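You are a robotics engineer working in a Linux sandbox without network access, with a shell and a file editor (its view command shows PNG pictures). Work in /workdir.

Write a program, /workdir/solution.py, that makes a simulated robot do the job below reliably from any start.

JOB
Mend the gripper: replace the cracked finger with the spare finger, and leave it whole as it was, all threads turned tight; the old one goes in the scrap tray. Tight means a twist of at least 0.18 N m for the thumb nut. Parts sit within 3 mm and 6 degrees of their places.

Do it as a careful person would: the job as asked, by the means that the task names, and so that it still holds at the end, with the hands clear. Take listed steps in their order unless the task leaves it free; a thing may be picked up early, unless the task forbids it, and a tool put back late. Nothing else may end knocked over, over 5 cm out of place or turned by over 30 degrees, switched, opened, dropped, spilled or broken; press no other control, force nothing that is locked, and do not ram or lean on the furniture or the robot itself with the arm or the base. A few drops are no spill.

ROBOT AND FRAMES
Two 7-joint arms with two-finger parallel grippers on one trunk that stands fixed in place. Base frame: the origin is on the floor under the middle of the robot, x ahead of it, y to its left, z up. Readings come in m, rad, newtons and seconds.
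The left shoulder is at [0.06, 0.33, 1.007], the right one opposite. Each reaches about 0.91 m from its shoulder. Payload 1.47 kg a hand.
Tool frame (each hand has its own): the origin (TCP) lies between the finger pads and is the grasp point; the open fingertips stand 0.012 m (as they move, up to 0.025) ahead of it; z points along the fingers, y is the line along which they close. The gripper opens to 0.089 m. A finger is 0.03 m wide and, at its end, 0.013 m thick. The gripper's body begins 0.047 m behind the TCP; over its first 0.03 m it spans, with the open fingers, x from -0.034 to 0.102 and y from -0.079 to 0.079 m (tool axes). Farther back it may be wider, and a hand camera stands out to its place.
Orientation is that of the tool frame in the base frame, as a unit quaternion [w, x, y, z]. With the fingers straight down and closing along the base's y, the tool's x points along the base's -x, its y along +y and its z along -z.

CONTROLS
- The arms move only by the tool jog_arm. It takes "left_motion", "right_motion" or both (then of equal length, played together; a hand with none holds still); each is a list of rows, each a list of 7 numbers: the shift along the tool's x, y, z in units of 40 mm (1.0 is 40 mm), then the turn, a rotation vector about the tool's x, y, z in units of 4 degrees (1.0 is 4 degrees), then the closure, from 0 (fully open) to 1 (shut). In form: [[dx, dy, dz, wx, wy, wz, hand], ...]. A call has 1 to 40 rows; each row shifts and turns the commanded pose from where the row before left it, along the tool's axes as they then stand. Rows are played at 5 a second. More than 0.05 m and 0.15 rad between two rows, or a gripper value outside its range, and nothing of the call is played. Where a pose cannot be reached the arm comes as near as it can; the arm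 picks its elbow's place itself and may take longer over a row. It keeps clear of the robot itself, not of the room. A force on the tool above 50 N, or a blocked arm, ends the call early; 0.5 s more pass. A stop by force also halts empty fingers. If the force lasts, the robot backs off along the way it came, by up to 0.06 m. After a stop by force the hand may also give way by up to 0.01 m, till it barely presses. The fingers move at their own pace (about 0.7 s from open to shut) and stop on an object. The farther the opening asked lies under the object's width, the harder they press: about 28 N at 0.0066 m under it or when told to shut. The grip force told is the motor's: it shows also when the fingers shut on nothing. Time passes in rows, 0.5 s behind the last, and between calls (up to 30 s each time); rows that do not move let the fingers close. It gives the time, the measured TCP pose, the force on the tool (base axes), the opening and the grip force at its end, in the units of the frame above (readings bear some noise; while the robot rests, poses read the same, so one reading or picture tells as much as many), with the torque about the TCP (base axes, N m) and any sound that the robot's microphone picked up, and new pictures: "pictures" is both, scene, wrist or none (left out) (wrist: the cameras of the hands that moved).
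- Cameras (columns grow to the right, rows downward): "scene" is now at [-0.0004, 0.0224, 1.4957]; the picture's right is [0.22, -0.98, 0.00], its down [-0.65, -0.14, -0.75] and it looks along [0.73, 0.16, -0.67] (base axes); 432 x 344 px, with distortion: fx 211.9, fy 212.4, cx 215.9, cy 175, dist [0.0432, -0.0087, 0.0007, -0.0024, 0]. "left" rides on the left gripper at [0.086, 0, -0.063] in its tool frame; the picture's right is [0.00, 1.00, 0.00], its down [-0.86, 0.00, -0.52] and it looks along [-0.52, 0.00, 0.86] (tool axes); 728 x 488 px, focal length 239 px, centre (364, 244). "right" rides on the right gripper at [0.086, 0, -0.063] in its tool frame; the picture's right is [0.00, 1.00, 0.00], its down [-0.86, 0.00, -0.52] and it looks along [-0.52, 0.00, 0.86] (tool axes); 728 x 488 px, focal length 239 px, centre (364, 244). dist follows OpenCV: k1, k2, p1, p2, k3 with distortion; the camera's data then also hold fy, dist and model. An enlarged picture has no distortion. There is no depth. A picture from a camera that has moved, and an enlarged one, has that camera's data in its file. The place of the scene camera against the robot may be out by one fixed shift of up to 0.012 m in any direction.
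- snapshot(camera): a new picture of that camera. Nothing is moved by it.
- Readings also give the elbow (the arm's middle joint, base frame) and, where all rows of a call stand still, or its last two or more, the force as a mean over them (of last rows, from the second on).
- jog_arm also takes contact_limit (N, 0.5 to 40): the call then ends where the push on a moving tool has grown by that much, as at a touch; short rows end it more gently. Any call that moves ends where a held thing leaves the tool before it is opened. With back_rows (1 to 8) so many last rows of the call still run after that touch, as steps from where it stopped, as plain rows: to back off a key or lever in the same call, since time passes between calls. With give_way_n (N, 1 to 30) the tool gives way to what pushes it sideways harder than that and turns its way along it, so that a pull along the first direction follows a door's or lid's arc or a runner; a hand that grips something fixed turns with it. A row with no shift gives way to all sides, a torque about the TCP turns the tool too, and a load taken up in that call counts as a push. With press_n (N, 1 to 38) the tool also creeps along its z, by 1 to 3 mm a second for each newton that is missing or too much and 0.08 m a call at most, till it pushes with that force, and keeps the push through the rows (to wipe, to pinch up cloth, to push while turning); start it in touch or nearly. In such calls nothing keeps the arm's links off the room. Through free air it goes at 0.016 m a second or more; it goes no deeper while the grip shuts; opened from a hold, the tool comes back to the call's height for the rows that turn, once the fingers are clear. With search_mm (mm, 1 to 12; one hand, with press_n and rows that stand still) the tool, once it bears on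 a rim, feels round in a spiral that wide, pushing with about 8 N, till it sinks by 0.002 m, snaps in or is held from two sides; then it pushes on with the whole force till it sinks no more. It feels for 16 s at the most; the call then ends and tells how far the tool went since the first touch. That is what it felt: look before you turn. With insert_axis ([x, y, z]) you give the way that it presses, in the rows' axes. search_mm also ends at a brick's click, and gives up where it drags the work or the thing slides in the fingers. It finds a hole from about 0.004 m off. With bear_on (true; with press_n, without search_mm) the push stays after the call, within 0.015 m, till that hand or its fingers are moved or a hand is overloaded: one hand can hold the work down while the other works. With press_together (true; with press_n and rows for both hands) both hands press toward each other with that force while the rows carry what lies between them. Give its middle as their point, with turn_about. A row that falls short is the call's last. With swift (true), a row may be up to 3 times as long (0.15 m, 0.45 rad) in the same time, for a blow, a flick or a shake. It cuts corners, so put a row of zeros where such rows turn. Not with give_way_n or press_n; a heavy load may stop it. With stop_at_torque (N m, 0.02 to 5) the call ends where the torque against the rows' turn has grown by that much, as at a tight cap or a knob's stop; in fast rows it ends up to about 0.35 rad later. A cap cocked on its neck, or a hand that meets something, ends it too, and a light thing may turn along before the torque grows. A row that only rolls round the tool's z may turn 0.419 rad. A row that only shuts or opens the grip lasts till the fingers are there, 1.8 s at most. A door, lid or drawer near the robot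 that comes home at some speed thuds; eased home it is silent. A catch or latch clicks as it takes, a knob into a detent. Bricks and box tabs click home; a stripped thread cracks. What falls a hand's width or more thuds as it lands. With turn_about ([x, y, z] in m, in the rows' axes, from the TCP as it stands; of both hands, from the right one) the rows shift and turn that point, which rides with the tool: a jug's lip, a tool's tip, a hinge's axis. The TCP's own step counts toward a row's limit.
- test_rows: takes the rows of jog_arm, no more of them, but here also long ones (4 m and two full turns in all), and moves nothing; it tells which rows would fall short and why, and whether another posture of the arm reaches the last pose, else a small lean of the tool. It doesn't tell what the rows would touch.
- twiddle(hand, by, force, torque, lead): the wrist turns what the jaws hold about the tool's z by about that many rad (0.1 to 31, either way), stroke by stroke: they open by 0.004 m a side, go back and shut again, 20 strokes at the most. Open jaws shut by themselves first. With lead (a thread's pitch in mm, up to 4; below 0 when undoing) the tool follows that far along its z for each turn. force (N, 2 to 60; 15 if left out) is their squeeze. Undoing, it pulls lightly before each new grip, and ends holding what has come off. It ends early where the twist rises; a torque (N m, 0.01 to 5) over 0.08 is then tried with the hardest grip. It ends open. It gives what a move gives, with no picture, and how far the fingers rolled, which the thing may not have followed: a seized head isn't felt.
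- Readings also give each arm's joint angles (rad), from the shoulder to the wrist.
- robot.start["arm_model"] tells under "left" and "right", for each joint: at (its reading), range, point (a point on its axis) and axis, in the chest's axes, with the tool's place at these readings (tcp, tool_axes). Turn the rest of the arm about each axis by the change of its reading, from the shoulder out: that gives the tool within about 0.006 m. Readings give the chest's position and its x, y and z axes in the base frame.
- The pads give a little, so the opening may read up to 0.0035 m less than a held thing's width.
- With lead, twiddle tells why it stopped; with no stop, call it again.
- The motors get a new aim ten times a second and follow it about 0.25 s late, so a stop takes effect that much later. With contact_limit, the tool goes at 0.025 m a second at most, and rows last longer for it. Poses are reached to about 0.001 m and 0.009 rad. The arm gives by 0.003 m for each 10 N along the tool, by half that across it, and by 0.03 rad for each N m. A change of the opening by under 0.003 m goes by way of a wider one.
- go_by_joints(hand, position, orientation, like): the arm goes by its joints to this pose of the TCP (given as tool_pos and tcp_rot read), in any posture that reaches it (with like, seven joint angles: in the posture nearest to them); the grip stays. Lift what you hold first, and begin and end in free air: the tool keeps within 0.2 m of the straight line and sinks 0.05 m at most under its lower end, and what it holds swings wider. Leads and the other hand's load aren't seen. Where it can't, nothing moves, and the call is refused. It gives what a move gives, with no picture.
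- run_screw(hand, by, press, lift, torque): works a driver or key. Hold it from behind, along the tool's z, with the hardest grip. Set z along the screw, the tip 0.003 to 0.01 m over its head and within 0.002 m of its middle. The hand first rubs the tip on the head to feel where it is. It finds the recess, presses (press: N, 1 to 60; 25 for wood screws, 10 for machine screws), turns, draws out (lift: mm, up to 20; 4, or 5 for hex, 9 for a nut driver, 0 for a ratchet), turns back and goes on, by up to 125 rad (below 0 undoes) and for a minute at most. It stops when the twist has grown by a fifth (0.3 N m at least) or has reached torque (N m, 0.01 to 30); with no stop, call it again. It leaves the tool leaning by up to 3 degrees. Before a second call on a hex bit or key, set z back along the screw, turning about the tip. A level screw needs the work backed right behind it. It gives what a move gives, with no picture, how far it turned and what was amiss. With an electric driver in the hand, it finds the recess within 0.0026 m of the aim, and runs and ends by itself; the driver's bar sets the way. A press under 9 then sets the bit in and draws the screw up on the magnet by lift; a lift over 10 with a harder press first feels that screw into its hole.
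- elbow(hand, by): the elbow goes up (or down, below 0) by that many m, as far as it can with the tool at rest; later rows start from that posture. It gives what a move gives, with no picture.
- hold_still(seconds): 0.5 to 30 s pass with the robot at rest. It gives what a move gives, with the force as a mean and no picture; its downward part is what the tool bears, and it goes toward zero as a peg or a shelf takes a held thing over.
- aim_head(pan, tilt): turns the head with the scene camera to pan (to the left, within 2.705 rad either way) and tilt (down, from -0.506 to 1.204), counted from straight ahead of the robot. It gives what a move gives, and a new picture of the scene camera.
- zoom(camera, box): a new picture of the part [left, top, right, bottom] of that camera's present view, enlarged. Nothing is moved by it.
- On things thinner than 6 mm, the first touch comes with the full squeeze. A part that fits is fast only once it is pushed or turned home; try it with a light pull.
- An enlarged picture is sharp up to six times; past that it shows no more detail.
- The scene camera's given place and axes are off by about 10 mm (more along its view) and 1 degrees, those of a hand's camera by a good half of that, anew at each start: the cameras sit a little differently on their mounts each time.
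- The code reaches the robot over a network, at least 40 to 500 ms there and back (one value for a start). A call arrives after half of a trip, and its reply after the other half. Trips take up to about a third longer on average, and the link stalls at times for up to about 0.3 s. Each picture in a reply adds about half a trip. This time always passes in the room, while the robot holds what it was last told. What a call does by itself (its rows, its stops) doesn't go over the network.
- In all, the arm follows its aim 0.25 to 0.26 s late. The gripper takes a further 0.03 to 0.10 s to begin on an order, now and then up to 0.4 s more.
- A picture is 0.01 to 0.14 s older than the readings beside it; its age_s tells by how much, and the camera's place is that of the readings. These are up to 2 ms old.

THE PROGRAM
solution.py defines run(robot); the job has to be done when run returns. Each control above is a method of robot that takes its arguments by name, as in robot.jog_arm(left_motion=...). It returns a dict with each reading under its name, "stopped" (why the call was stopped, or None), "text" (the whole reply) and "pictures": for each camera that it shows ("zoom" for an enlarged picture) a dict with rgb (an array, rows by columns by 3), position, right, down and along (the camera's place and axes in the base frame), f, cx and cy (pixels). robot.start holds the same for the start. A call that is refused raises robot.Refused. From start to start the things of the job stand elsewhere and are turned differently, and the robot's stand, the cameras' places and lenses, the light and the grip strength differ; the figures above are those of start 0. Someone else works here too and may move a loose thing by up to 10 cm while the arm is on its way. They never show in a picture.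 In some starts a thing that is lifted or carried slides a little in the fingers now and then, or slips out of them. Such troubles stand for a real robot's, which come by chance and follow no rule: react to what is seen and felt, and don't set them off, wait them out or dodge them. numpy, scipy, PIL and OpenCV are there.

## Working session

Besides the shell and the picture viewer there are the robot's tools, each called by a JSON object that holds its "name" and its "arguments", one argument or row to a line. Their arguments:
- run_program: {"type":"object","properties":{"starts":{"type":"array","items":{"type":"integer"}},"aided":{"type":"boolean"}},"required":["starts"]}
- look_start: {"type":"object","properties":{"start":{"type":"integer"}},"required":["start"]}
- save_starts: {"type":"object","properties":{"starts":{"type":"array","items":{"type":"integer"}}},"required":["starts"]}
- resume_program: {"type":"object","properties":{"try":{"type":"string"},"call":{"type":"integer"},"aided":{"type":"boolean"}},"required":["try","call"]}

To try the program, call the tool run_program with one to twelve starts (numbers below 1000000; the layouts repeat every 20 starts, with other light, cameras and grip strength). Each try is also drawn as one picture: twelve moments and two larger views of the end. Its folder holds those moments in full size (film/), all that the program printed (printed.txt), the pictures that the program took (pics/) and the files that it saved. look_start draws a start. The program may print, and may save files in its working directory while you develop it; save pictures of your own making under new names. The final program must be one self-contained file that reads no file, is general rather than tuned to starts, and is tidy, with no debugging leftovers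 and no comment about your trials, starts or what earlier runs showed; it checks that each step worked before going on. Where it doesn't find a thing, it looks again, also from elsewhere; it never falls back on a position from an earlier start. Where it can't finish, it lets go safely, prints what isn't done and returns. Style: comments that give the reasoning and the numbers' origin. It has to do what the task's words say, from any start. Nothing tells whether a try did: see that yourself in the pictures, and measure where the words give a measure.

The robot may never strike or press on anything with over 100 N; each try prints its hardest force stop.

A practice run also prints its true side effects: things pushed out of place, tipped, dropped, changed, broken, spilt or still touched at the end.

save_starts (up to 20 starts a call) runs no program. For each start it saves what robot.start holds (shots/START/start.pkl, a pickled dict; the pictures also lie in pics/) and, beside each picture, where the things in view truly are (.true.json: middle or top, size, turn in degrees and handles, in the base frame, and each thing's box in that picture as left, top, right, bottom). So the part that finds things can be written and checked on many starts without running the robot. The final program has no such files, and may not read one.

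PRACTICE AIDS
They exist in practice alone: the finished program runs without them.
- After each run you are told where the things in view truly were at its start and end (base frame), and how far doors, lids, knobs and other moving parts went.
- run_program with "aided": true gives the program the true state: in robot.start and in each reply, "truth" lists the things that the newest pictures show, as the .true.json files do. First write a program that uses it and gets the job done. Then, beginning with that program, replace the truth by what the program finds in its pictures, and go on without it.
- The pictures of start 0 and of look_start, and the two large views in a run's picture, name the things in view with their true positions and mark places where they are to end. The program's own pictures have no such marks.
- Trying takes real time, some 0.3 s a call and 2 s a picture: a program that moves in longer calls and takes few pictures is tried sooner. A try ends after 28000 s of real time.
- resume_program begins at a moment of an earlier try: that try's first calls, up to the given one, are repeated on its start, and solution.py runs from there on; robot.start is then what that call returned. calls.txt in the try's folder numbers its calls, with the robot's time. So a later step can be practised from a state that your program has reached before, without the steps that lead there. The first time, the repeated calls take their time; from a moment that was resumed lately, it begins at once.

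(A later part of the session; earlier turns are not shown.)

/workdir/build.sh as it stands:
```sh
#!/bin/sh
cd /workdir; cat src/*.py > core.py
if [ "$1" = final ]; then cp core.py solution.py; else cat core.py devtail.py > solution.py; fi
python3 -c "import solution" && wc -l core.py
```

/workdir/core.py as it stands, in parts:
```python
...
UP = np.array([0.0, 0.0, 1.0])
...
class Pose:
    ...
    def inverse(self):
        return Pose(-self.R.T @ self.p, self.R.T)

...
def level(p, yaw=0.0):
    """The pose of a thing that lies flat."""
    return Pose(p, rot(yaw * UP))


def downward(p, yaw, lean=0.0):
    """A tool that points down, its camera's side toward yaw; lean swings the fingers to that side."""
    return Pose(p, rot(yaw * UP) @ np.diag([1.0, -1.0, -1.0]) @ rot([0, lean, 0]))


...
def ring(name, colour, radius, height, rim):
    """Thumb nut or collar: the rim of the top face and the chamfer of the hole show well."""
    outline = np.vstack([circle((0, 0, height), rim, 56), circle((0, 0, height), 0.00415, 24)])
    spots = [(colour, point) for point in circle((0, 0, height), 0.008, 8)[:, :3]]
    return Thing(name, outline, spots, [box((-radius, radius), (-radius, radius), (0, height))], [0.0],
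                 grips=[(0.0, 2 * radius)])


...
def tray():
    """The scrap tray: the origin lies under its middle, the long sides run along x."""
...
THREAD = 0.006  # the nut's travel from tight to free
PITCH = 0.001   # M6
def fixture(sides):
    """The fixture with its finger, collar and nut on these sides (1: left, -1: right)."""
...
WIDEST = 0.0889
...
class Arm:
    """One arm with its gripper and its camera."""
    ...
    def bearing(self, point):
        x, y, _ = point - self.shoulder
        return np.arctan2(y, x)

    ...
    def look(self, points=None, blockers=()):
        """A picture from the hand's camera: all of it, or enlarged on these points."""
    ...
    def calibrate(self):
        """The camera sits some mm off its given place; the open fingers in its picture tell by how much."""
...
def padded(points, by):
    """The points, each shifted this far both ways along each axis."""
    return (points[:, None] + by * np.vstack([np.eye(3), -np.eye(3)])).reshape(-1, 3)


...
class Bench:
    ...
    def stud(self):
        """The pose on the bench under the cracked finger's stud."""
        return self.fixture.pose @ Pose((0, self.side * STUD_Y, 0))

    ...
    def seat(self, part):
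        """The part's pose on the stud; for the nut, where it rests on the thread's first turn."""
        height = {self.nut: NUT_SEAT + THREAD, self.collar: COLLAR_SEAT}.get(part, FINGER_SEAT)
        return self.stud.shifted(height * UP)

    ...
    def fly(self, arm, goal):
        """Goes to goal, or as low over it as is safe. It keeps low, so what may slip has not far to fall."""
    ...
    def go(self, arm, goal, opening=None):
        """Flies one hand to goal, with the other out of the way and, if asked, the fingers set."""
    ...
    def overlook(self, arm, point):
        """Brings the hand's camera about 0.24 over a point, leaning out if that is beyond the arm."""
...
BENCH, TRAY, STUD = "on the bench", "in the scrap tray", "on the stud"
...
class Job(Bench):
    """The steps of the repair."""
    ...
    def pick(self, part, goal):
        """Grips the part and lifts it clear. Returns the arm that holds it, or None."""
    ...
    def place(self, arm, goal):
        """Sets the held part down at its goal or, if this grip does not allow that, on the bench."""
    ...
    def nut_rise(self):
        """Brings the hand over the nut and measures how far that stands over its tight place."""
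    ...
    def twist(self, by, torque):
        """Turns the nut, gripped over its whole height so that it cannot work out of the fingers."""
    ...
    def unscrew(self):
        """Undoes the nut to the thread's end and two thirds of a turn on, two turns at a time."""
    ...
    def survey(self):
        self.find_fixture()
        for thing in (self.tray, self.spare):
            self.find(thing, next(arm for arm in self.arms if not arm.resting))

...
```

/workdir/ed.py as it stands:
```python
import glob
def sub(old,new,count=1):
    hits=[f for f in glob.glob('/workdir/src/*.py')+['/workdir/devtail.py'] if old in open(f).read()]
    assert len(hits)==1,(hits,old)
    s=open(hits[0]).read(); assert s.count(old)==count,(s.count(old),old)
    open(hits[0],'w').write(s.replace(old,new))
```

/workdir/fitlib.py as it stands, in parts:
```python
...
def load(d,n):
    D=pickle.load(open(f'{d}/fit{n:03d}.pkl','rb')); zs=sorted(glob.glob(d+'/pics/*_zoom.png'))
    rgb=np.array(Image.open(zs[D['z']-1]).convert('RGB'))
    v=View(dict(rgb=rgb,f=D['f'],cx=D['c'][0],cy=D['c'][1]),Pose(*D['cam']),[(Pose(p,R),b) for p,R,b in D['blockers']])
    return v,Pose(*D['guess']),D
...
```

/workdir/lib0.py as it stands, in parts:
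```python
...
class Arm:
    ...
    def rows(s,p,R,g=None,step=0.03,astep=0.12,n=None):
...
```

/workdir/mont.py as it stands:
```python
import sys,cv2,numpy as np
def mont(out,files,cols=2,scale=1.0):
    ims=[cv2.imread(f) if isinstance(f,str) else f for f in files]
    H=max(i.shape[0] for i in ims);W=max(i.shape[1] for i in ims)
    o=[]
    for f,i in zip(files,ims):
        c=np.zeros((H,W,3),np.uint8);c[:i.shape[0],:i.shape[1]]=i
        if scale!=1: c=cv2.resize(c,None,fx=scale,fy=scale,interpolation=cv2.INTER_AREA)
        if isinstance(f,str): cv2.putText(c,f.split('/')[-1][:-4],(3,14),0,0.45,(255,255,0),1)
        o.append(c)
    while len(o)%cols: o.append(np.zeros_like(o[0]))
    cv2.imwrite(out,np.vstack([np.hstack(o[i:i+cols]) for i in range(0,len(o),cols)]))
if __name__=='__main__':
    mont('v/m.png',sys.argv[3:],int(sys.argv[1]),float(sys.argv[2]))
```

```bash
cd /workdir; python3 summ.py runs/014_* | sed 's/tw-14\. //g; s/tw14.9 //g'
```

```text
014_start10 none@11:spa tw-10. P:thu T@43(z100) tw-3.4off none@56:spa T@58(z26) P:col P:cra P:spa T@106(z98) T@115(z80) T@121(z82) T@130(z82) | min {'gripper': 0.88, 'spare': 0.8, 'thumb': 0.99, 'collar': 0.84, 'cracked': 0.9}
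014_start11 tw-9.5off P:col P:cra P:spa T@89(z100) P:col P:thu T@136(z101) tw8.11! tw0.03! | min {'gripper': 0.85, 'spare': 0.77, 'thumb': 0.95, 'collar': 0.99, 'cracked': 0.83}
014_start12 tw-8.7 P:thu P:col P:cra P:spa P:col P:thu tw8.01! tw0.01! | min {'gripper': 0.9, 'spare': 0.75, 'thumb': 0.95, 'collar': 0.95, 'cracked': 0.83}
014_start14 tw-10. P:thu T@38(z99) tw-5.5 P:thu T@55(z100) tw-3.9 P:thu T@72(z100) tw-3.9 P:thu T@89(z100) tw-5.8off SLID@103[0.1 0.  2.3]-0 P:col P:cra P:spa none@152:col P:spa T@170(z82) P:col P:thu STOP@212: row 7 (right hand): the held thing left the tool RECOVER@213 FIND@214 none@216:thu P:thu none@222:thu FIND@222 none@224:thu none@227:thu none@240:thu | min {'gripper': 0.88, 'spare': 0.79, 'thumb': 0.78, 'collar': 0.99, 'cracked': 0.84}
014_start17 tw-8.2 P:thu P:col P:cra P:spa T@95(z102) T@101(z101) P:col P:thu tw7.87! tw0.29! | min {'gripper': 0.88, 'spare': 0.66, 'thumb': 0.95, 'collar': 1, 'cracked': 0.84}
014_start18 tw-11. P:thu T@37(z101) tw-3.9 P:thu T@54(z101) tw-3.9 P:thu T@71(z101) tw-3.9 P:thu T@88(z99) tw-3.9 P:thu T@105(z100) tw-3.4off P:col P:cra P:spa P:spa P:col P:thu tw7.87! tw0.29! | min {'gripper': 0.81, 'spare': 0.78, 'thumb': 0.95, 'collar': 0.99, 'cracked': 0.77}
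014_start19 tw-9.7off P:col T@71(z27) P:cra SLID@87[ 0.4 -0.1 -0.2]-2 P:spa P:spa T@107(z98) P:col P:thu tw7.87! tw0.0! | min {'gripper': 0.89, 'spare': 0.76, 'thumb': 0.94, 'collar': 0.99, 'cracked': 0.81}
014_start33 tw-9.7 P:thu T@39(z102) tw-3.3off P:col P:cra P:spa T@101(z76) P:col T@122(z86) P:thu none@132:thu FIND@132 P:thu T@144(z101) tw8.22! tw0.38! | min {'gripper': 0.85, 'spare': 0.79, 'thumb': 0.91, 'collar': 0.95, 'cracked': 0.85}
014_start35 tw-8.9off P:col P:cra STOP@60: row 12 (left hand): the held thing left the tool RECOVER@61 P:cra SLID@75[-1.8  0.   2.7]-1 P:spa none@92:cra P:spa SLID@107[-0.3  0.   0.6]-3 P:col P:thu T@146(z101) tw8.02! tw0.01! | min {'gripper': 0.87, 'spare': 0.75, 'thumb': 0.93, 'collar': 0.97, 'cracked': 0.76}
014_start4 tw-10. P:thu T@40(z99) tw-3.9 P:thu T@55(z102) tw-3.3off P:col none@95:thu P:cra P:spa none@128:thu P:spa P:col T@168(z101) P:thu tw8.23! tw0.03! | min {'gripper': 0.88, 'spare': 0.64, 'thumb': 1, 'collar': 0.99, 'cracked': 0.93}
014_start7 tw-9.7off P:col P:cra SLID@86[-0.1 -0.1  0.3]-3 | min {'gripper': 0.77, 'spare': 0.86, 'thumb': 0.97, 'collar': 0.97, 'cracked': 0.86}
014_start9 none@11:spa none@14:spa tw-10.off P:col P:cra P:spa P:spa P:col none@120:col none@121:col inspFail@121 none@124:thu none@125:col none@126:col inspFail@126 P:col none@132:col FIND@132 P:col none@140:col none@141:col inspFail@141 none@144:thu none@145:col none@146:col inspFail@146 P:col none@156:col none@157:col inspFail@157 none@160:thu none@161:col none@162:col inspFail@162 P:col none@172:col none@173:col inspFail@173 none@176:thu none@177:col none@178:col inspFail@178 P:col none@188:col none@189:col inspFail@189 none@192:thu none@193:col none@194:col inspFail@194 P:col none@200:col FIND@200 P:col | min {'gripper': 0.92, 'spare': 0.82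, 'thumb': 0.85, 'collar': 0.65, 'cracked': 0.91}
```

```bash
cd /workdir && sed -n '/^\[ 2[5-9]/p;/^\[ [3-5][0-9]/p' runs/014_start18/log.txt | cut -c1-200 | grep -v "gripper" | head -42; echo; grep -n "twi\|nut_rise" runs/014_start14/log.txt | cut -c1-220 | head -16
```

```text
[ 25  167.9]   jog r ri=2 [ -0.6   0.1 122.5] y139.9 t0.9 F [-0.8 -0.6  0.6] Tz 0.04 w 37.9 0.0 j3 0.4 j7 -1.8 
[ 26  169.0]   jog r ri=2 [  0.2   1.2 120.4] y140.0 t0.8 F [ 0.5  0.2 -0.1] Tz -0.02 w 42.1 0.0 j3 0.4 j7 -1.8 
[ 27  174.1]   jog r ri=22 [ -1.7  -3.2 122.5] y-0.1 t0.1 F [-0.8  0.2 -0.1] Tz 0.04 w 42.1 0.0 j3 -0.0 j7 0.5 
[ 29  174.1] = measure right thumb nut   1.00 c1.0 [-0.1  0.  72.8] y-0.0 t0.3
[ 29  174.1] = nut_rise 4.85
[ 30  178.3]   jog r ri=14 co=6 [ 0.4 -0.3 98.1] y-0.1 t0.1 F [-0.1 -0.3 -0.3] Tz 0.0 w 42.1 0.0 j3 -0.0 j7 0.5 
[ 31  239.1]   twi r by=-11.2 le=-1 to=0.5 [ -1.6   0.1 101.5] y103.5 t0.7 F [ 0.3 -0.4 -0.1] Tz 0.03 w 39.0 0.0 j3 0.3 j7 -1.2  fingers rolled: -11.222 strokes: 7
[ 31  239.1] > pick thumb nut on the bench
[ 31  239.1] = plan_grasp thumb nut on the bench right [  0.   0. 101.] y3.4 t0.0 open 0.042
[ 32  243.0]   jog r ri=16 [  1.5  -0.1 124.9] y3.6 t0.3 F [0.5 0.4 1. ] Tz 0.01 w 39.0 0.0 j3 0.0 j7 0.4 
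[ 34  243.0] = measure right thumb nut   1.00 c1.0 [-0.5 -0.1 73.9] y0.0 t0.2
[ 35  246.9]   jog r ri=13 co=6 [  0.3  -0.6 100.1] y3.7 t0.3 F [-0.4 -0.2 -0.1] Tz -0.01 w 39.0 0.0 j3 0.0 j7 0.4 
[ 36  248.1]   jog r ri=2 [ -0.1   1.3 100.6] y3.8 t0.4 F [0.4 2.4 0.1] Tz -0.02 w 26.0 27.3 j3 0.0 j7 0.4 
[ 37  249.7]   jog r ri=4 co=6 [ -0.2   1.  100.6] y3.7 t0.2 F [-0.2  0.3  0.5] Tz 0.0 w 26.0 27.6 j3 0.0 j7 0.4 stopped in row 4 (right hand): TOUCH
[ 39  251.7]   jog r ri=1 co=6 [ -0.2   1.  100.7] y3.2 t0.2 F [1.7 1.8 0.3] Tz -0.01 w 26.0 28.0 j3 0.0 j7 0.4 
[ 40  252.9]   jog r ri=2 [  0.5  -1.6 101.3] y3.2 t0.2 F [-0.3 -0.8 -0.2] Tz 0.0 w 41.5 0.1 j3 0.0 j7 0.4 
[ 41  254.0]   jog r ri=2 [ -0.5  -0.8 125. ] y3.2 t0.3 F [-0.8 -0.6  0.8] Tz 0.01 w 41.5 0.0 j3 0.0 j7 0.4 
[ 41  254.0] > unscrew
[ 42  255.1]   jog r ri=2 [  0.    0.4 123.5] y0.0 t0.4 F [ 0.1 -0.8 -0.1] Tz -0.01 w 41.5 0.0 j3 0.0 j7 0.5 
[ 44  255.1] = measure right thumb nut   1.00 c1.0 [-0.1 -0.4 74.2] y-0.0 t0.6
[ 44  255.1] = nut_rise 6.22
[ 45  259.2]   jog r ri=14 co=6 [-1.3  0.6 98.9] y0.1 t0.3 F [ 0.1 -0.3  0.2] Tz -0.02 w 41.5 0.1 j3 0.0 j7 0.5 
[ 46  283.2]   twi r by=-4 le=-1 to=0.5 [-1.9  0.8 99.7] y47.1 t0.5 F [-0.5  0.1  0.2] Tz 0.0 w 38.4 0.0 j3 0.2 j7 -0.3  fingers rolled: -3.997 strokes: 3
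[ 46  283.2] > pick thumb nut on the bench
[ 46  283.2] = plan_grasp thumb nut on the bench right [  0.   0. 101.] y3.4 t0.0 open 0.042
[ 47  284.6]   jog r ri=3 [  0.4  -0.7 125.7] y47.1 t0.5 F [ 0.1 -0.2  0.3] Tz -0.01 w 38.4 0.0 j3 0.2 j7 -0.3 
[ 48  285.6]   jog r ri=2 [  0.4  -0.7 125.3] y47.1 t0.5 F [ 0.  -0.1  0.7] Tz 0.02 w 42.4 0.1 j3 0.2 j7 -0.3 
[ 49  288.1]   jog r ri=8 [ -2.3   1.4 125.9] y3.5 t0.1 F [-1.  -0.2 -0.3] Tz -0.03 w 42.4 0.2 j3 0.0 j7 0.4 
[ 51  288.1] = measure right thumb nut   1.00 c1.0 [-0.7  0.1 73.7] y0.0 t0.2
[ 52  292.1]   jog r ri=14 co=6 [  1.6   0.1 100.3] y3.6 t0.1 F [-0.8  0.2 -0.6] Tz -0.01 w 42.4 0.0 j3 0.0 j7 0.4 
[ 53  293.6]   jog r ri=2 [  1.8   0.4 100.4] y3.7 t0.3 F [-0.4 -0.3  0.7] Tz -0.01 w 25.9 27.7 j3 0.0 j7 0.4 
[ 54  295.1]   jog r ri=4 co=6 [  1.9   0.3 100.6] y3.7 t0.3 F [0.7 0.1 0.4] Tz -0.02 w 25.6 28.2 j3 0.0 j7 0.4 stopped in row 4 (right hand): TOUCH
[ 56  297.5]   jog r ri=2 co=6 [ -0.3  -1.6 100.7] y3.1 t0.4 F [4.5 2.7 0.3] Tz -0.01 w 25.6 28.1 j3 0.0 j7 0.4 
[ 57  299.6]   jog r ri=2 [ -0.2  -1.5 100.5] y3.0 t0.4 F [-0.1  0.  -0.6] Tz -0.03 w 41.5 0.0 j3 0.0 j7 0.4 
[ 58  300.7]   jog r ri=2 [ -2.1   0.4 124.9] y3.0 t0.3 F [ 0.2 -0.1 -0.6] Tz 0.02 w 41.5 0.1 j3 0.0 j7 0.4 
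[ 58  300.7] > unscrew
[ 59  301.7]   jog r ri=2 [  1.2  -1.4 124.7] y0.3 t0.5 F [-0.2 -0.2  0. ] Tz -0.02 w 41.5 0.1 j3 0.0 j7 0.5 

21:[ 16   34.4] = nut_rise -0.09
23:[ 18  102.4]   twi r by=-15 le=-1 to=0.5 [ 0.2 -0.6 95. ] y139.6 t0.4 F [-0.3  0.   0.7] Tz 0.01 w 38.9 0.1 j3 0.5 j7 -1.8  fingers rolled: -14.992 strokes: 6
29:[ 23  110.0] = nut_rise 2.59
31:[ 25  177.5]   twi r by=-15 le=-1 to=0.5 [-0.3  0.1 97.9] y139.8 t0.6 F [-0.1  0.3 -0.4] Tz 0.0 w 38.2 0.1 j3 0.4 j7 -1.8  fingers rolled: -14.992 strokes: 6
37:[ 30  185.0] = nut_rise 5.02
39:[ 32  239.5]   twi r by=-10.2 le=-1 to=0.5 [-1.3  0.3 98.1] y41.2 t0.6 F [1.  1.1 0.4] Tz 0.0 w 39.1 0.1 j3 0.1 j7 -0.2  fingers rolled: -10.158 strokes: 5
55:[ 45  254.9] = nut_rise 5.75
57:[ 47  284.4]   twi r by=-5.56 le=-1 to=0.5 [-0.2  1.  98.5] y137.8 t0.3 F [-0.1  1.  -0.2] Tz 0.03 w 38.8 0.1 j3 0.4 j7 -1.8  fingers rolled: -5.55 strokes: 3
75:[ 62  305.6] = nut_rise 6.21
77:[ 64  335.4]   twi r by=-4 le=-1 to=0.5 [ -0.5   0.6 100.9] y47.5 t0.4 F [ 0.9 -0.3  0.5] Tz 0.03 w 38.9 0.0 j3 0.2 j7 -0.3  fingers rolled: -3.997 strokes: 3
95:[ 79  353.1] = nut_rise 6.09
97:[ 81  382.6]   twi r by=-4 le=-1 to=0.5 [-1.1 -0.5 99.8] y47.3 t0.1 F [-0.5  0.2 -0.7] Tz 0.0 w 38.7 0.0 j3 0.2 j7 -0.3  fingers rolled: -3.997 strokes: 3
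115:[ 96  400.3] = nut_rise 5.71
117:[ 98  427.5]   twi r by=-5.84 le=-1 to=0.5 [  0.2  -1.  105.7] y154.1 t0.1 F [ 0.6  0.3 -0.7] Tz -0.01 w 24.8 27.8 j3 0.5 j7 -2.0 it has come off its thread and is still held fingers rolled: -5.829 strokes: 3
```

```bash
cd /workdir && echo S7; awk '/bring cracked/,0' runs/014_start7/log.txt | cut -c1-125 | grep -v "measure left cracked\|measure right cracked\|> find" | head -42
```

```text
S7
[ 57  254.2] > bring cracked finger in the scrap tray
[ 57  254.2] > pick cracked finger in the scrap tray
[ 57  254.2] = plan_grasp cracked finger in the scrap tray right [-28.6   0.3  74.8] y-0.0 t0.0 open 0.036
[ 58  258.2]   jog r ri=13 [-29.5   1.5 109.1] y-0.0 t0.1 F [ 0.6  0.5 -0.7] Tz 0.0 w 37.1 0.0 j3 -0.0 j7 0.5 
[ 59  258.2] = measure right gripper   0.94 c1.0 [-0.6 36.6 -0.3] y0.0 t0.2
[ 61  264.8]   jog r ri=20 co=6 [-30.6   0.6  74.2] y-0.0 t3.7 F [0.  0.1 0.5] Tz -0.02 w 37.1 0.0 j3 -0.0 j7 0.5 
[ 62  266.5]   jog r ri=2 [-30.6   0.3  74.1] y-0.0 t3.7 F [ 0.6 -0.7  0.2] Tz 0.02 w 20.3 28.0 j3 -0.0 j7 0.5 
[ 63  271.0]   jog r ri=19 co=6 [-31.5   1.  110.8] y-0.0 t3.7 F [ 0.3 -0.9 -1.6] Tz 0.0 w 20.3 27.8 j3 -0.0 j7 0.5 
[ 63  271.0] > place right in the scrap tray
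[ 64  271.0] = inspect right True [28.5  0.2 25.8] pitch 0.2
[ 65  274.7]   jog r ri=12 [-89.8 137.9  92.2] y63.7 t0.4 F [-0.4  0.2 -0.2] Tz 0.0 w 20.3 27.1 j3 0.2 j7 -0.3 
[ 66  274.7] = sweep scrap tray 0.25 [-71.8 134.9   0. ] y87.1 t0.0 0.6s
[ 67  277.4]   jog r ri=5 [-82.  130.1 173.1] y40.2 t5.5 F [-0.8  0.2  0.1] Tz -0.01 w 20.3 28.4 j3 0.2 j7 0.1 
[ 68  277.4] = sweep scrap tray 0.25 [-78.8 134.    0. ] y81.1 t0.0 0.6s
[ 69  277.4] = inspect right True [29.2  0.2 25.2] pitch -0.0
[ 70  281.9]   jog r ri=12 [-78.7 152.7  91.4] y109.5 t0.3 F [ 0.5  1.2 -0.5] Tz -0.01 w 20.3 28.7 j3 0.4 j7 -1.1 
[ 71  281.9] = sweep scrap tray 0.25 [-86.1 137.7   0. ] y81.1 t0.0 0.8s
[ 72  286.1]   jog r ri=12 [-79.1 133.8 169.8] y39.7 t5.9 F [-0.2 -0.5  0.2] Tz 0.02 w 20.3 27.8 j3 0.2 j7 0.1 
[ 73  286.1] = sweep scrap tray 0.24 [-78.8 137.    0. ] y81.1 t0.0 0.8s
[ 74  289.2]   jog r ri=7 [-20.1  34.8 169.3] y30.1 t5.7 F [-0.1  0.2 -0.8] Tz 0.03 w 20.3 28.4 j3 0.1 j7 0.0 
[ 75  289.2] = sweep scrap tray 0.30 [-81.7 127.4   0. ] y78.1 t0.0 0.8s
[ 76  289.2] = inspect right True [28.9  0.2 25.5] pitch 0.1
[ 77  293.9]   jog r ri=12 [-89.9 137.4  93.8] y63.7 t0.3 F [-0.8  1.   0.3] Tz -0.02 w 20.3 27.7 j3 0.2 j7 -0.3 
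[ 78  293.9] = sweep scrap tray 0.25 [-70.4 135.9   0. ] y87.1 t0.0 0.8s
[ 79  293.9] = inspect right True [29.2  0.1 25.2] pitch -0.0
[ 80  297.4]   jog r ri=5 [-67.4 154.6  93.2] y58.7 t0.4 F [ 0.2 -0.4 -0.2] Tz -0.01 w 20.3 28.2 j3 0.2 j7 -0.2 
[ 81  297.4] = sweep scrap tray 0.24 [-94.4 142.6   0. ] y90.1 t0.0 0.6s
[ 82  299.9]   jog r ri=5 [-69.1 136.2 171.1] y39.4 t5.7 F [-0.8 -1.3 -0.5] Tz 0.02 w 20.3 27.7 j3 0.2 j7 0.1 
[ 83  299.9] = sweep scrap tray 0.24 [-76.4 135.9   0. ] y81.1 t0.0 0.5s
[ 84  302.9]   jog r ri=7 [-21.8  36.8 171. ] y30.1 t5.7 F [ 0.   0.9 -0.3] Tz 0.03 w 20.3 27.6 j3 0.1 j7 0.0 
[ 85  302.9] = sweep scrap tray 0.30 [-84.7 128.9   0. ] y78.1 t0.0 0.8s
[ 86  302.9] = inspect right True [29.1  0.  25.5] pitch -2.9
[ 87  307.5]   jog r ri=11 [-90.9 139.2  93.9] y63.7 t2.8 F [ 0.   0.4 -0.5] Tz 0.0 w 20.3 27.5 j3 0.2 j7 -0.3 
[ 88  307.5] = sweep scrap tray 0.25 [-84.9 137.7   0. ] y81.1 t0.0 0.7s
[ 89  307.5] = inspect right True [29.3  0.  25.3] pitch -3.0
[ 90  310.9]   jog r ri=6 [-79.6 143.6  62.6] y52.7 t3.1 F [-0.2  0.6 -0.4] Tz -0.01 w 20.3 28.1 j3 0.2 j7 -0.1 
[ 91  310.9] = sweep scrap tray 0.23 [-84.  136.1   0. ] y81.1 t0.0 0.7s
[ 92  314.2]   jog r ri=7 [-84.3 138.2 170.1] y40.1 t5.4 F [-0.1 -0.1 -0.4] Tz -0.02 w 20.3 28.3 j3 0.2 j7 0.1 
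[ 93  314.2] = sweep scrap tray 0.23 [-78.9 136.2   0. ] y81.1 t0.0 0.8s
[ 94  317.7]   jog r ri=8 [-22.   38.4 169.6] y29.7 t6.1 F [-0.9  0.6 -0.3] Tz 0.0 w 20.3 27.8 j3 0.1 j7 0.1 
[ 95  317.7] = sweep scrap tray 0.29 [-83.2 130.4   0. ] y78.1 t0.0 0.8s
[ 96  317.7] = inspect right True [29.1  0.  25.5] pitch -3.0
```

```bash
cd /workdir && echo S10; sed -n '/^\[10[3-9]/p;/^\[1[1-3][0-9]/p' runs/014_start10/log.txt | grep "co=6\|measure right spare" | cut -c1-140 | head -24;  python3 mont.py 3 0.66 runs/014_start10/fit118.jpg runs/014_start10/fit124.jpg runs/014_start9/fit120.jpg runs/014_start9/fit117.jpg runs/014_start9/fit132.jpg runs/014_start14/fit216.jpg
```

```text
S10
[105  375.8] = measure right spare finger   0.85 c1.0 [ 0.6 -0.4 80.9] y0.1 t0.3
[106  379.0]   jog r ri=19 co=6 [-26.5   0.9  98. ] y-0.3 t0.3 F [ 0.   0.5 -0.7] Tz -0.03 w 19.8 28.4 j3 0.0 j7 0.5 stopped in row 9 (right
[109  380.1] = measure right spare finger   0.89 c1.0 [ 0.3 -0.8 73.6] y-0.2 t0.3
[110  382.3]   jog r ri=4 co=6 [-26.4  -1.1 105.7] y-0.3 t0.3 F [-0.2  0.5  0.4] Tz 0.01 w 19.8 28.5 j3 0.0 j7 0.5 
[111  382.3] = measure right spare finger   0.90 c1.0 [-0.4 -1.3 79.8] y-0.3 t0.3
[114  383.9] = measure right spare finger   0.88 c1.0 [ 0.   0.7 84.2] y0.2 t0.2
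[115  389.3]   jog r ri=21 co=6 [-25.1   1.6  80.3] y0.3 t0.2 F [-0.3  0.8  0.2] Tz 0.01 w 19.8 28.1 j3 0.0 j7 0.5 stopped in row 19 (right 
[118  390.5] = measure right spare finger   0.91 c1.0 [ 0.4  0.3 54.3] y0.2 t0.4
[119  394.5]   jog r ri=13 co=6 [-26.3   0.9 107.7] y0.1 t0.2 F [ 0.3  0.3 -1.3] Tz 0.0 w 19.8 28.1 j3 0.0 j7 0.5 
[120  394.5] = measure right spare finger   0.90 c1.0 [-0.5  0.9 81.5] y0.1 t0.3
[121  398.9]   jog r ri=19 co=6 [-26.5  -0.2  81.8] y-0.2 t0.5 F [-0.8  0.1  0.7] Tz -0.01 w 19.8 28.0 j3 0.0 j7 0.5 stopped in row 16 (righ
[124  400.1] = measure right spare finger   0.88 c1.0 [ 0.6  0.  55.1] y-0.2 t0.3
[125  404.0]   jog r ri=13 co=6 [-24.8  -1.8 106. ] y-0.2 t0.6 F [ 0.1 -0.3 -0.7] Tz -0.03 w 19.8 27.7 j3 0.0 j7 0.5 
[126  404.0] = measure right spare finger   0.84 c1.0 [ 1.2 -1.7 80. ] y-0.2 t0.4
[129  405.7] = measure right spare finger   0.85 c1.0 [-0.2  0.4 83.3] y0.3 t0.4
[130  410.9]   jog r ri=20 co=6 [-26.8   1.5  81.5] y-0.2 t0.2 F [-0.6 -1.   0.6] Tz 0.01 w 19.8 27.7 j3 0.0 j7 0.5 stopped in row 19 (right
[133  412.0] = measure right spare finger   0.88 c1.0 [ 0.3  0.6 55.3] y-0.3 t0.4
[134  416.0]   jog r ri=13 co=6 [-25.6   1.7 104.3] y-0.2 t0.1 F [ 0.7 -0.7 -0.4] Tz 0.01 w 19.8 27.5 j3 0.0 j7 0.5 
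[135  416.0] = measure right spare finger   0.84 c1.0 [ 0.6  1.5 78.4] y-0.2 t0.3
[138  417.7] = measure right spare finger   0.80 c1.0 [-0.2 -1.4 85.3] y-0.4 t0.3[ WARN:0@0.024] global loadsave.cpp:275 findDecoder imread_('runs/014_start9/fit117.jpg'): can't open/read file: check file path/integrity
Traceback (most recent call last):
  File "/workdir/mont.py", line 14, in <module>
    mont('v/m.png',sys.argv[3:],int(sys.argv[1]),float(sys.argv[2]))
    ~~~~^^^^^^^^^^^^^^^^^^^^^^^^^^^^^^^^^^^^^^^^^^^^^^^^^^^^^^^^^^^^
  File "/workdir/mont.py", line 4, in mont
    H=max(i.shape[0] for i in ims);W=max(i.shape[1] for i in ims)
  File "/workdir/mont.py", line 4, in <genexpr>
    H=max(i.shape[0] for i in ims);W=max(i.shape[1] for i in ims)
          ^^^^^^^
AttributeError: 'NoneType' object has no attribute 'shape'
```

```bash
cd /workdir && sed -n '/^\[11[5-9]/p;/^\[12[0-2]/p' runs/014_start9/log.txt | cut -c1-130; sed -n '/^\[20[6-9]/p;/^\[21[0-9]/p;/^\[22[0-7]/p' runs/014_start14/log.txt | cut -c1-150 | grep -v "> "; python3 mont.py 3 0.66 runs/014_start10/fit118.jpg runs/014_start10/fit124.jpg runs/014_start9/fit120.jpg runs/014_start9/fit121.jpg runs/014_start14/fit222.jpg runs/014_start14/fit216.jpg
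```

```text
[115  401.9]   jog r ri=10 [ -20.5 -131.3   59.1] y-30.6 t0.1 F [-0.6 -0.7  0.5] Tz -0.01 w 38.7 0.1 j3 -0.1 j7 0.8 
[116  401.9] = measure right collar   0.78 c0.8 [ -20.7 -130.4   -0. ] y-0.2 t0.0
[117  406.7]   jog r ri=18 co=6 [ -20.9 -131.5   27.4] y-30.4 t0.1 F [-0.8  0.7  0.6] Tz -0.02 w 38.7 0.1 j3 -0.1 j7 0.8 
[118  408.3]   jog r ri=2 [ -20.7 -131.5   27.9] y-30.4 t0.1 F [ 0.6  0.  -0.6] Tz -0.01 w 23.9 28.1 j3 -0.1 j7 0.8 
[119  410.5]   jog r ri=7 co=6 [ -21.3 -131.5   40. ] y-30.4 t0.1 F [ 0.5 -0.8 -0.9] Tz 0.01 w 23.9 28.2 j3 -0.1 j7 0.8 
[119  410.5] > place right on the stud
[120  410.5] = measure right collar   0.56 c0.0 None
[121  410.5] = measure right collar   0.57 c0.4 None
[121  410.5] = inspect right False [ 0.  0. 27.] pitch 0.0
[122  414.8]   jog r ri=8 [  40.9 -121.9   62.3] y14.9 t0.2 F [ 0.   0.  -1.3] Tz 0.02 w 23.9 27.3 j3 0.1 j7 0.0 
[206  619.1]   jog r ri=15 [-116.4 -203.    59.8] y10.5 t0.2 F [ 0.3 -0.1 -0.2] Tz 0.0 w 41.4 0.1 j3 0.0 j7 0.0 
[207  619.1] = measure right thumb nut   1.00 c1.0 [-116.3 -203.8   -0.4] y-0.3 t0.0
[208  623.9]   jog r ri=18 co=6 [-116.8 -202.9   27.1] y10.4 t0.3 F [ 0.3 -0.5  0.7] Tz 0.0 w 41.4 0.1 j3 0.0 j7 0.0 
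[209  625.2]   jog r ri=2 [-117.1 -203.    27. ] y10.4 t0.3 F [-0.1  0.  -0.4] Tz 0.02 w 26.0 27.0 j3 0.0 j7 0.0 
[210  627.3]   jog r ri=7 co=6 [-117.  -204.4   40. ] y10.4 t0.3 F [-0.9 -0.5 -0.6] Tz -0.01 w 26.0 28.3 j3 0.0 j7 0.0 
[211  627.3] = measure right thumb nut   0.99 c1.0 [-115.6 -204.2   12.9] y10.4 t0.3
[211  627.3] = inspect right True [ 1.4 -0.  27.1] pitch -0.3
[212  629.8]   jog r ri=15 [ -78.7 -133.5   61.8] y7.2 t0.3 F [0.1 0.4 0.4] Tz 0.03 w 0.0 21.0 j3 0.0 j7 0.2 stopped in row 7 (right hand): the held t
[214  632.5]   jog r ri=2 [ -79.  -135.2   60.8] y7.1 t0.3 F [0.  0.2 0.1] Tz -0.03 w 59.6 0.0 j3 0.0 j7 0.2 
[215  632.5] = sweep thumb nut 0.26 [ -93.  -231.2    0. ] y-0.3 t0.0 0.1s
[216  632.5] = measure right thumb nut   0.54 c1.0 None
[217  635.8]   jog r ri=8 [-114.8 -206.4  172.7] y10.0 t5.6 F [0.2 0.6 0.3] Tz -0.02 w 59.6 0.1 j3 0.0 j7 -0.0 
[218  635.8] = sweep thumb nut 0.34 [-111.3 -249.3    0. ] y-0.3 t0.0 0.1s
[219  635.8] = measure right thumb nut   0.78 c1.0 [-111.5 -250.2   -2.1] y-0.3 t0.1
[219  635.8] = plan_grasp thumb nut on the stud right [-111.5 -250.2   24.9] y4.9 t0.1 open 0.042
[220  637.9]   jog r ri=2 [-114.7 -206.1  172.6] y10.0 t5.6 F [ 0.1  0.2 -0.2] Tz 0.01 w 41.8 0.1 j3 0.0 j7 -0.0 
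[221  640.3]   jog r ri=8 [-115.3 -248.9   59.5] y4.9 t0.2 F [-0.5  0.3  0. ] Tz 0.0 w 41.8 0.0 j3 -0.0 j7 -0.0 
[222  640.3] = measure right thumb nut   0.40 c1.0 None
[223  640.3] = sweep thumb nut 0.26 [-110.8 -248.9    0. ] y-0.3 t0.0 0.1s
[224  640.3] = measure right thumb nut   0.36 c1.0 None
[225  643.7]   jog r ri=7 [-108.3 -250.3  168.8] y4.9 t5.8 F [ 0.6 -0.7 -0.1] Tz -0.01 w 41.8 0.1 j3 -0.0 j7 -0.0 
[226  643.7] = sweep thumb nut 0.35 [-111.5 -248.7    0. ] y-0.3 t0.0 0.1s
[227  643.7] = measure right thumb nut   0.38 c1.0 None
```

View /workdir/v/m.png

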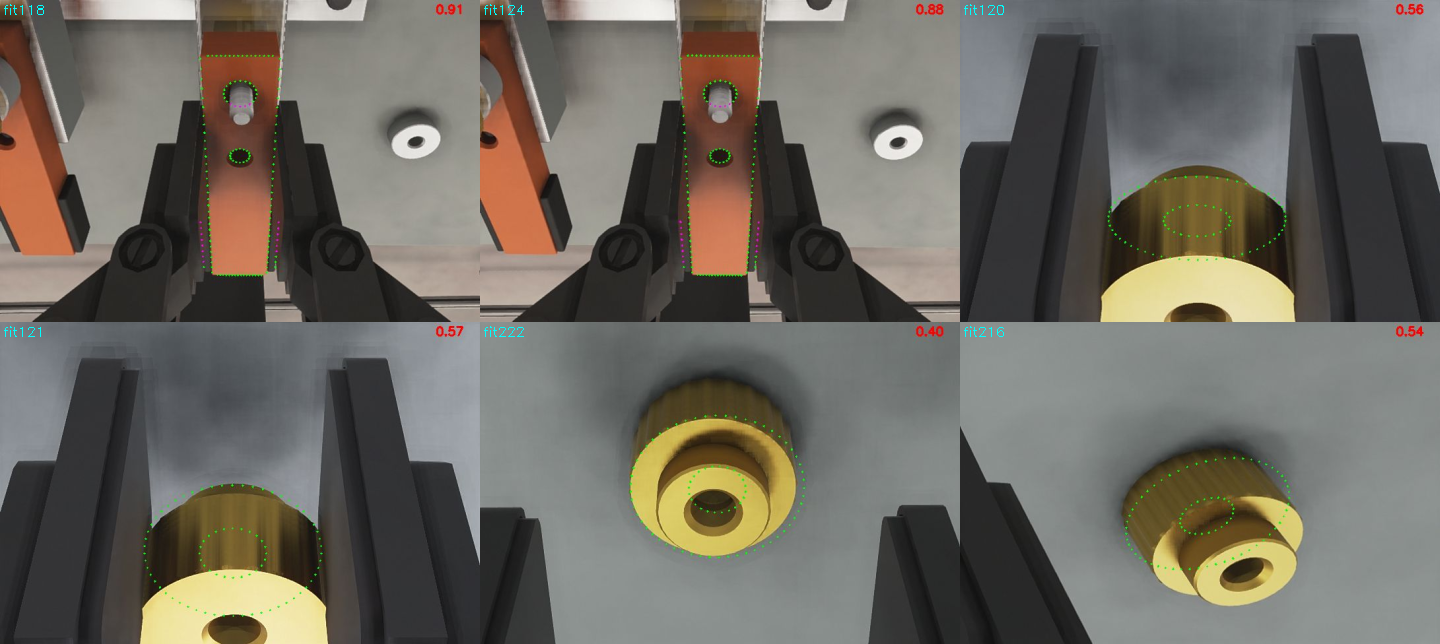

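```bash
cd /workdir && grep "collar\|thumb nut" runs/014_start9/log.txt | grep "^\[ [3-9]\|^\[1[01]" | cut -c1-110 | grep "measure\|sweep" | head -24; ls runs/014_start9/fit0[89]*.jpg | tr '\n' ' '
```

```text
[ 36  192.1] = measure right thumb nut   1.00 c1.0 [-0.  -0.1 72.9] y0.0 t0.2
[ 39  244.6] = measure right thumb nut   0.99 c1.0 [ 0.6  0.4 79.8] y82.7 t0.2
[ 43  248.7] = measure right thumb nut   0.99 c1.0 [ -42.1 -124.3   35.6] y17.1 t0.1
[ 47  258.5] = measure right thumb nut   1.00 c1.0 [ -37.4 -125.9    0.4] y16.7 t0.0
[ 50  261.6] = measure right collar   0.99 c1.0 [ 0.8  0.1 61. ] y-0.0 t0.2
[ 54  269.9] = measure right collar   1.00 c1.0 [ 1.9  1.7 76.8] y3.3 t0.2
[ 56  274.1] = sweep thumb nut 0.11 [ -36.2 -125.7    0. ] y-0.2 t0.0 0.0s
[ 57  274.1] = measure right thumb nut   0.85 c0.8 [ -38.4 -125.9   -0.1] y-0.2 t0.0
[ 60  274.1] = measure right collar   1.00 c1.0 [-62.  -63.5  38.2] y68.6 t0.1
[ 64  285.7] = measure right collar   1.00 c1.0 [-60.  -64.8   0.5] y69.0 t0.0
[ 89  354.1] = sweep thumb nut 0.33 [ -38.5 -122.9    0. ] y-0.2 t0.0 0.0s
[ 90  354.1] = measure right thumb nut   1.00 c1.0 [ -38.4 -123.4   -0.3] y-0.2 t0.0
[ 91  354.1] = sweep collar 0.20 [ -24.3 -132.5    0. ] y-0.2 t0.0 0.0s
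[ 92  354.1] = measure right collar   0.72 c0.8 [ -21.8 -133.1   -0.1] y-0.2 t0.0
[116  401.9] = measure right collar   0.78 c0.8 [ -20.7 -130.4   -0. ] y-0.2 t0.0
runs/014_start9/fit080.jpg runs/014_start9/fit083.jpg runs/014_start9/fit087.jpg runs/014_start9/fit090.jpg runs/014_start9/fit092.jpg runs/014_start9/fit093.jpg runs/014_start9/fit097.jpg runs/014_start9/fit099.jpg 
```

```bash
cd /workdir && sed -n '/^\[ 9[5-9]/p;/^\[10[0-2]/p' runs/014_start9/log.txt | cut -c1-120 | grep "measure\|sweep\|jog" | head; python3 mont.py 3 0.66 runs/014_start9/fit092.jpg runs/014_start9/fit116.jpg runs/014_start9/fit057.jpg $(ls runs/014_start7/pics/*_right.png | sed -n '8,10p')
```

```text
[ 95  363.4]   jog r ri=2 [  62.6 -167.7   28.5] y-79.3 t0.2 F [-0.7  0.3 -0.2] Tz -0.01 w 34.0 0.1 j3 -0.2 j7 1.5 
[ 96  364.8]   jog r ri=3 [  60.  -166.6   60.4] y-79.3 t0.2 F [-0.6 -0.2 -0.1] Tz 0.02 w 34.0 0.0 j3 -0.2 j7 1.5 
[ 97  364.8] = measure right spare finger   0.97 c1.0 [  56.1 -137.4    0. ] y100.5 t0.1
[ 98  371.9]   jog r ri=28 [  63.4 -166.1   61.1] y100.7 t0.2 F [ 0.3 -0.5  0.3] Tz 0.0 w 34.0 0.1 j3 0.3 j7 -1.4 
[ 99  371.9] = measure right spare finger   0.97 c1.0 [  56.7 -136.7   -0.4] y100.5 t0.1
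[100  377.1]   jog r ri=19 co=6 [  62.1 -166.1   28. ] y100.7 t0.2 F [0.3 0.  0.5] Tz 0.0 w 34.0 0.1 j3 0.3 j7 -1.4 
[101  378.5]   jog r ri=2 [  62.2 -166.    28.4] y100.7 t0.2 F [ 1.2 -0.4  0.1] Tz -0.01 w 20.0 27.5 j3 0.3 j7 -1.4 
[102  380.7]   jog r ri=7 co=6 [  62.7 -165.9   38.6] y100.7 t0.2 F [-0.1 -0.2 -0.2] Tz 0.0 w 20.0 27.1 j3 0.3 j7 -1.4 
```

View /workdir/v/m.png

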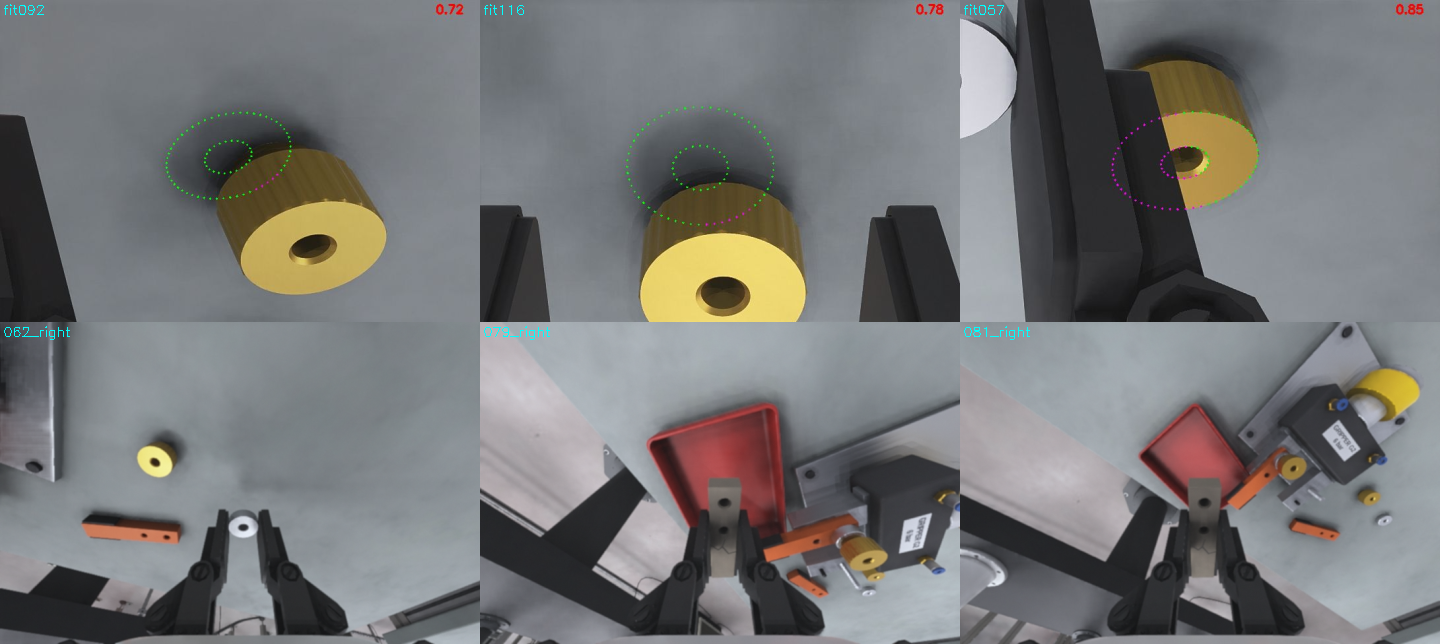

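```bash
cd /workdir && python3 - <<'EOF'
from ed import sub
sub('''        """Undoes the nut to the thread's end and two thirds of a turn on, two turns at a time."""
        for _ in range(8):
            left = 2 * np.pi * max(0.0, THREAD - self.nut_rise()) / PITCH + 4
            self.twist(-min(left, 15), 0.5)
            if left <= 15 or any(arm.part for arm in self.arms):
                self.nut.pose = self.seat(self.nut)
                return
''','''        """Undoes the nut until the hand holds it free; its height is measured anew every few turns."""
        for _ in range(8):
            self.nut_rise()
            self.twist(-15, 0.5)
            if any(arm.part for arm in self.arms):
                return
''')
EOF
./build.sh; cat > exp_drop.py <<'EOF'

# ======== experiment: let parts fall in flight, then photograph them
def _dump(tag, view, arm, **kw):
    _pk.dump(dict(png=cv2.imencode('.png', view.rgb.astype(np.uint8))[1], cam=(view.camera.p, view.camera.R), f=view.f, c=view.centre,
                  blockers=[(p.p, p.R, b) for p, b in view.blockers], F=(_J[0].fixture.pose.p, _J[0].fixture.pose.R), tray=(_J[0].tray.pose.p, _J[0].tray.pose.R), **kw), open(tag + '.pkl', 'wb'))
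def _run(robot):
    rng = np.random.default_rng(int(abs(robot.start['left_tool_pos'][0]) * 1e5))
    job = Job(robot)
    for arm in job.arms: arm.calibrate()
    job.survey()
    play = Arm.play
    def drop(s, rows, **lim):
        if s.part and not lim and len(rows) >= 5 and job.dropping:
            k = int(rng.integers(1, len(rows) - 1)); rows = [list(r) for r in rows[:k + 2]]
            s.closure = 1 - (s.opening + 0.012) / WIDEST
            for r in rows[k:]: r[6] = s.closure
            s.part = None; play(s, rows); job.where = s; raise Slipped
        return play(s, rows, **lim)
    Arm.play = drop
    for part, goal in ((job.nut, BENCH), (job.collar, BENCH), (job.old, TRAY), (job.spare, STUD)):
        job.dropping = True
        try:
            if part is job.nut: job.unscrew()
            for _ in range(5):
                arm = next((a for a in job.arms if a.part), None) or job.pick(part, goal)
                if arm: job.place(arm, goal)
        except Slipped:
            arm = job.where; at = arm.pose; part.pose = None
            job.fly(arm, arm.pose); robot.hold_still(seconds=2)
            job.overlook(arm, at.p * (1, 1, 0) + job.stud.p * UP)
            arm.look(); robot.snapshot(camera='scene') if not any(part.name in t['name'] for t in _TRUTH[0]) else 0
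            c = [np.array(t['centre']) for t in _TRUTH[0] if part.name in t['name'] and 'centre' in t]
            c = [p for p in c if np.linalg.norm((job.fixture.pose.inverse()(p) - (0, 0.036, 0))[:2]) > 0.002]
            print(part.name, 'from', job.stud.inverse()(at.p) * 1e3, 'to', [job.stud.inverse()(p) * 1e3 for p in c])
            if not c or c[0][2] < 0.7: continue
            c = c[0]; nm = part.name.split()[0]; r = 0.03 if part.round else 0.07
            _dump(nm + '_wide0', arm.look(blockers=job.blockers()), arm, centre=c)
            job.overlook(arm, c * (1, 1, 0) + job.stud.p * UP)
            _dump(nm + '_wide1', arm.look(blockers=job.blockers()), arm, centre=c)
            _dump(nm + '_zoom1', arm.look(padded(c[None], r), job.blockers()), arm, centre=c)
            job.go(arm, downward(c + 0.07 * UP, arm.bearing(c)))
            _dump(nm + '_zoom2', arm.look(padded(c[None], r), job.blockers()), arm, centre=c)
            if np.linalg.norm((c - job.stud.p)[:2]) < 0.05 and c[2] > 0.78: break
            ghost = ring('x', 'grey', 0.02 if part.round else 0.05, c[2] - 0.74 + 0.015, 0.01); part.boxes = ghost.boxes; part.pose = level(c * (1, 1, 0) + job.stud.p * UP)
            part.outline = part.outline; job.review = lambda arm: None
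        except Trouble as e: print(e); break
EOF
cat core.py devtail.py exp_drop.py > solution.py; python3 -c "import solution"; python3 - <<'EOF'
import json,glob
print(json.load(open(sorted(glob.glob('/workdir/shots/0/pics/*scene.true.json'))[0]))['things'][1])
EOF
```

```text
1235 core.py
{'name': 'spare finger', 'centre': [0.541, -0.102, 0.746], 'size': [0.026, 0.097, 0.012], 'yaw': -169.0, 'tilt': 0, 'foot_top_z': [0.74, 0.752], 'box': [261, 234, 288, 242]}
```

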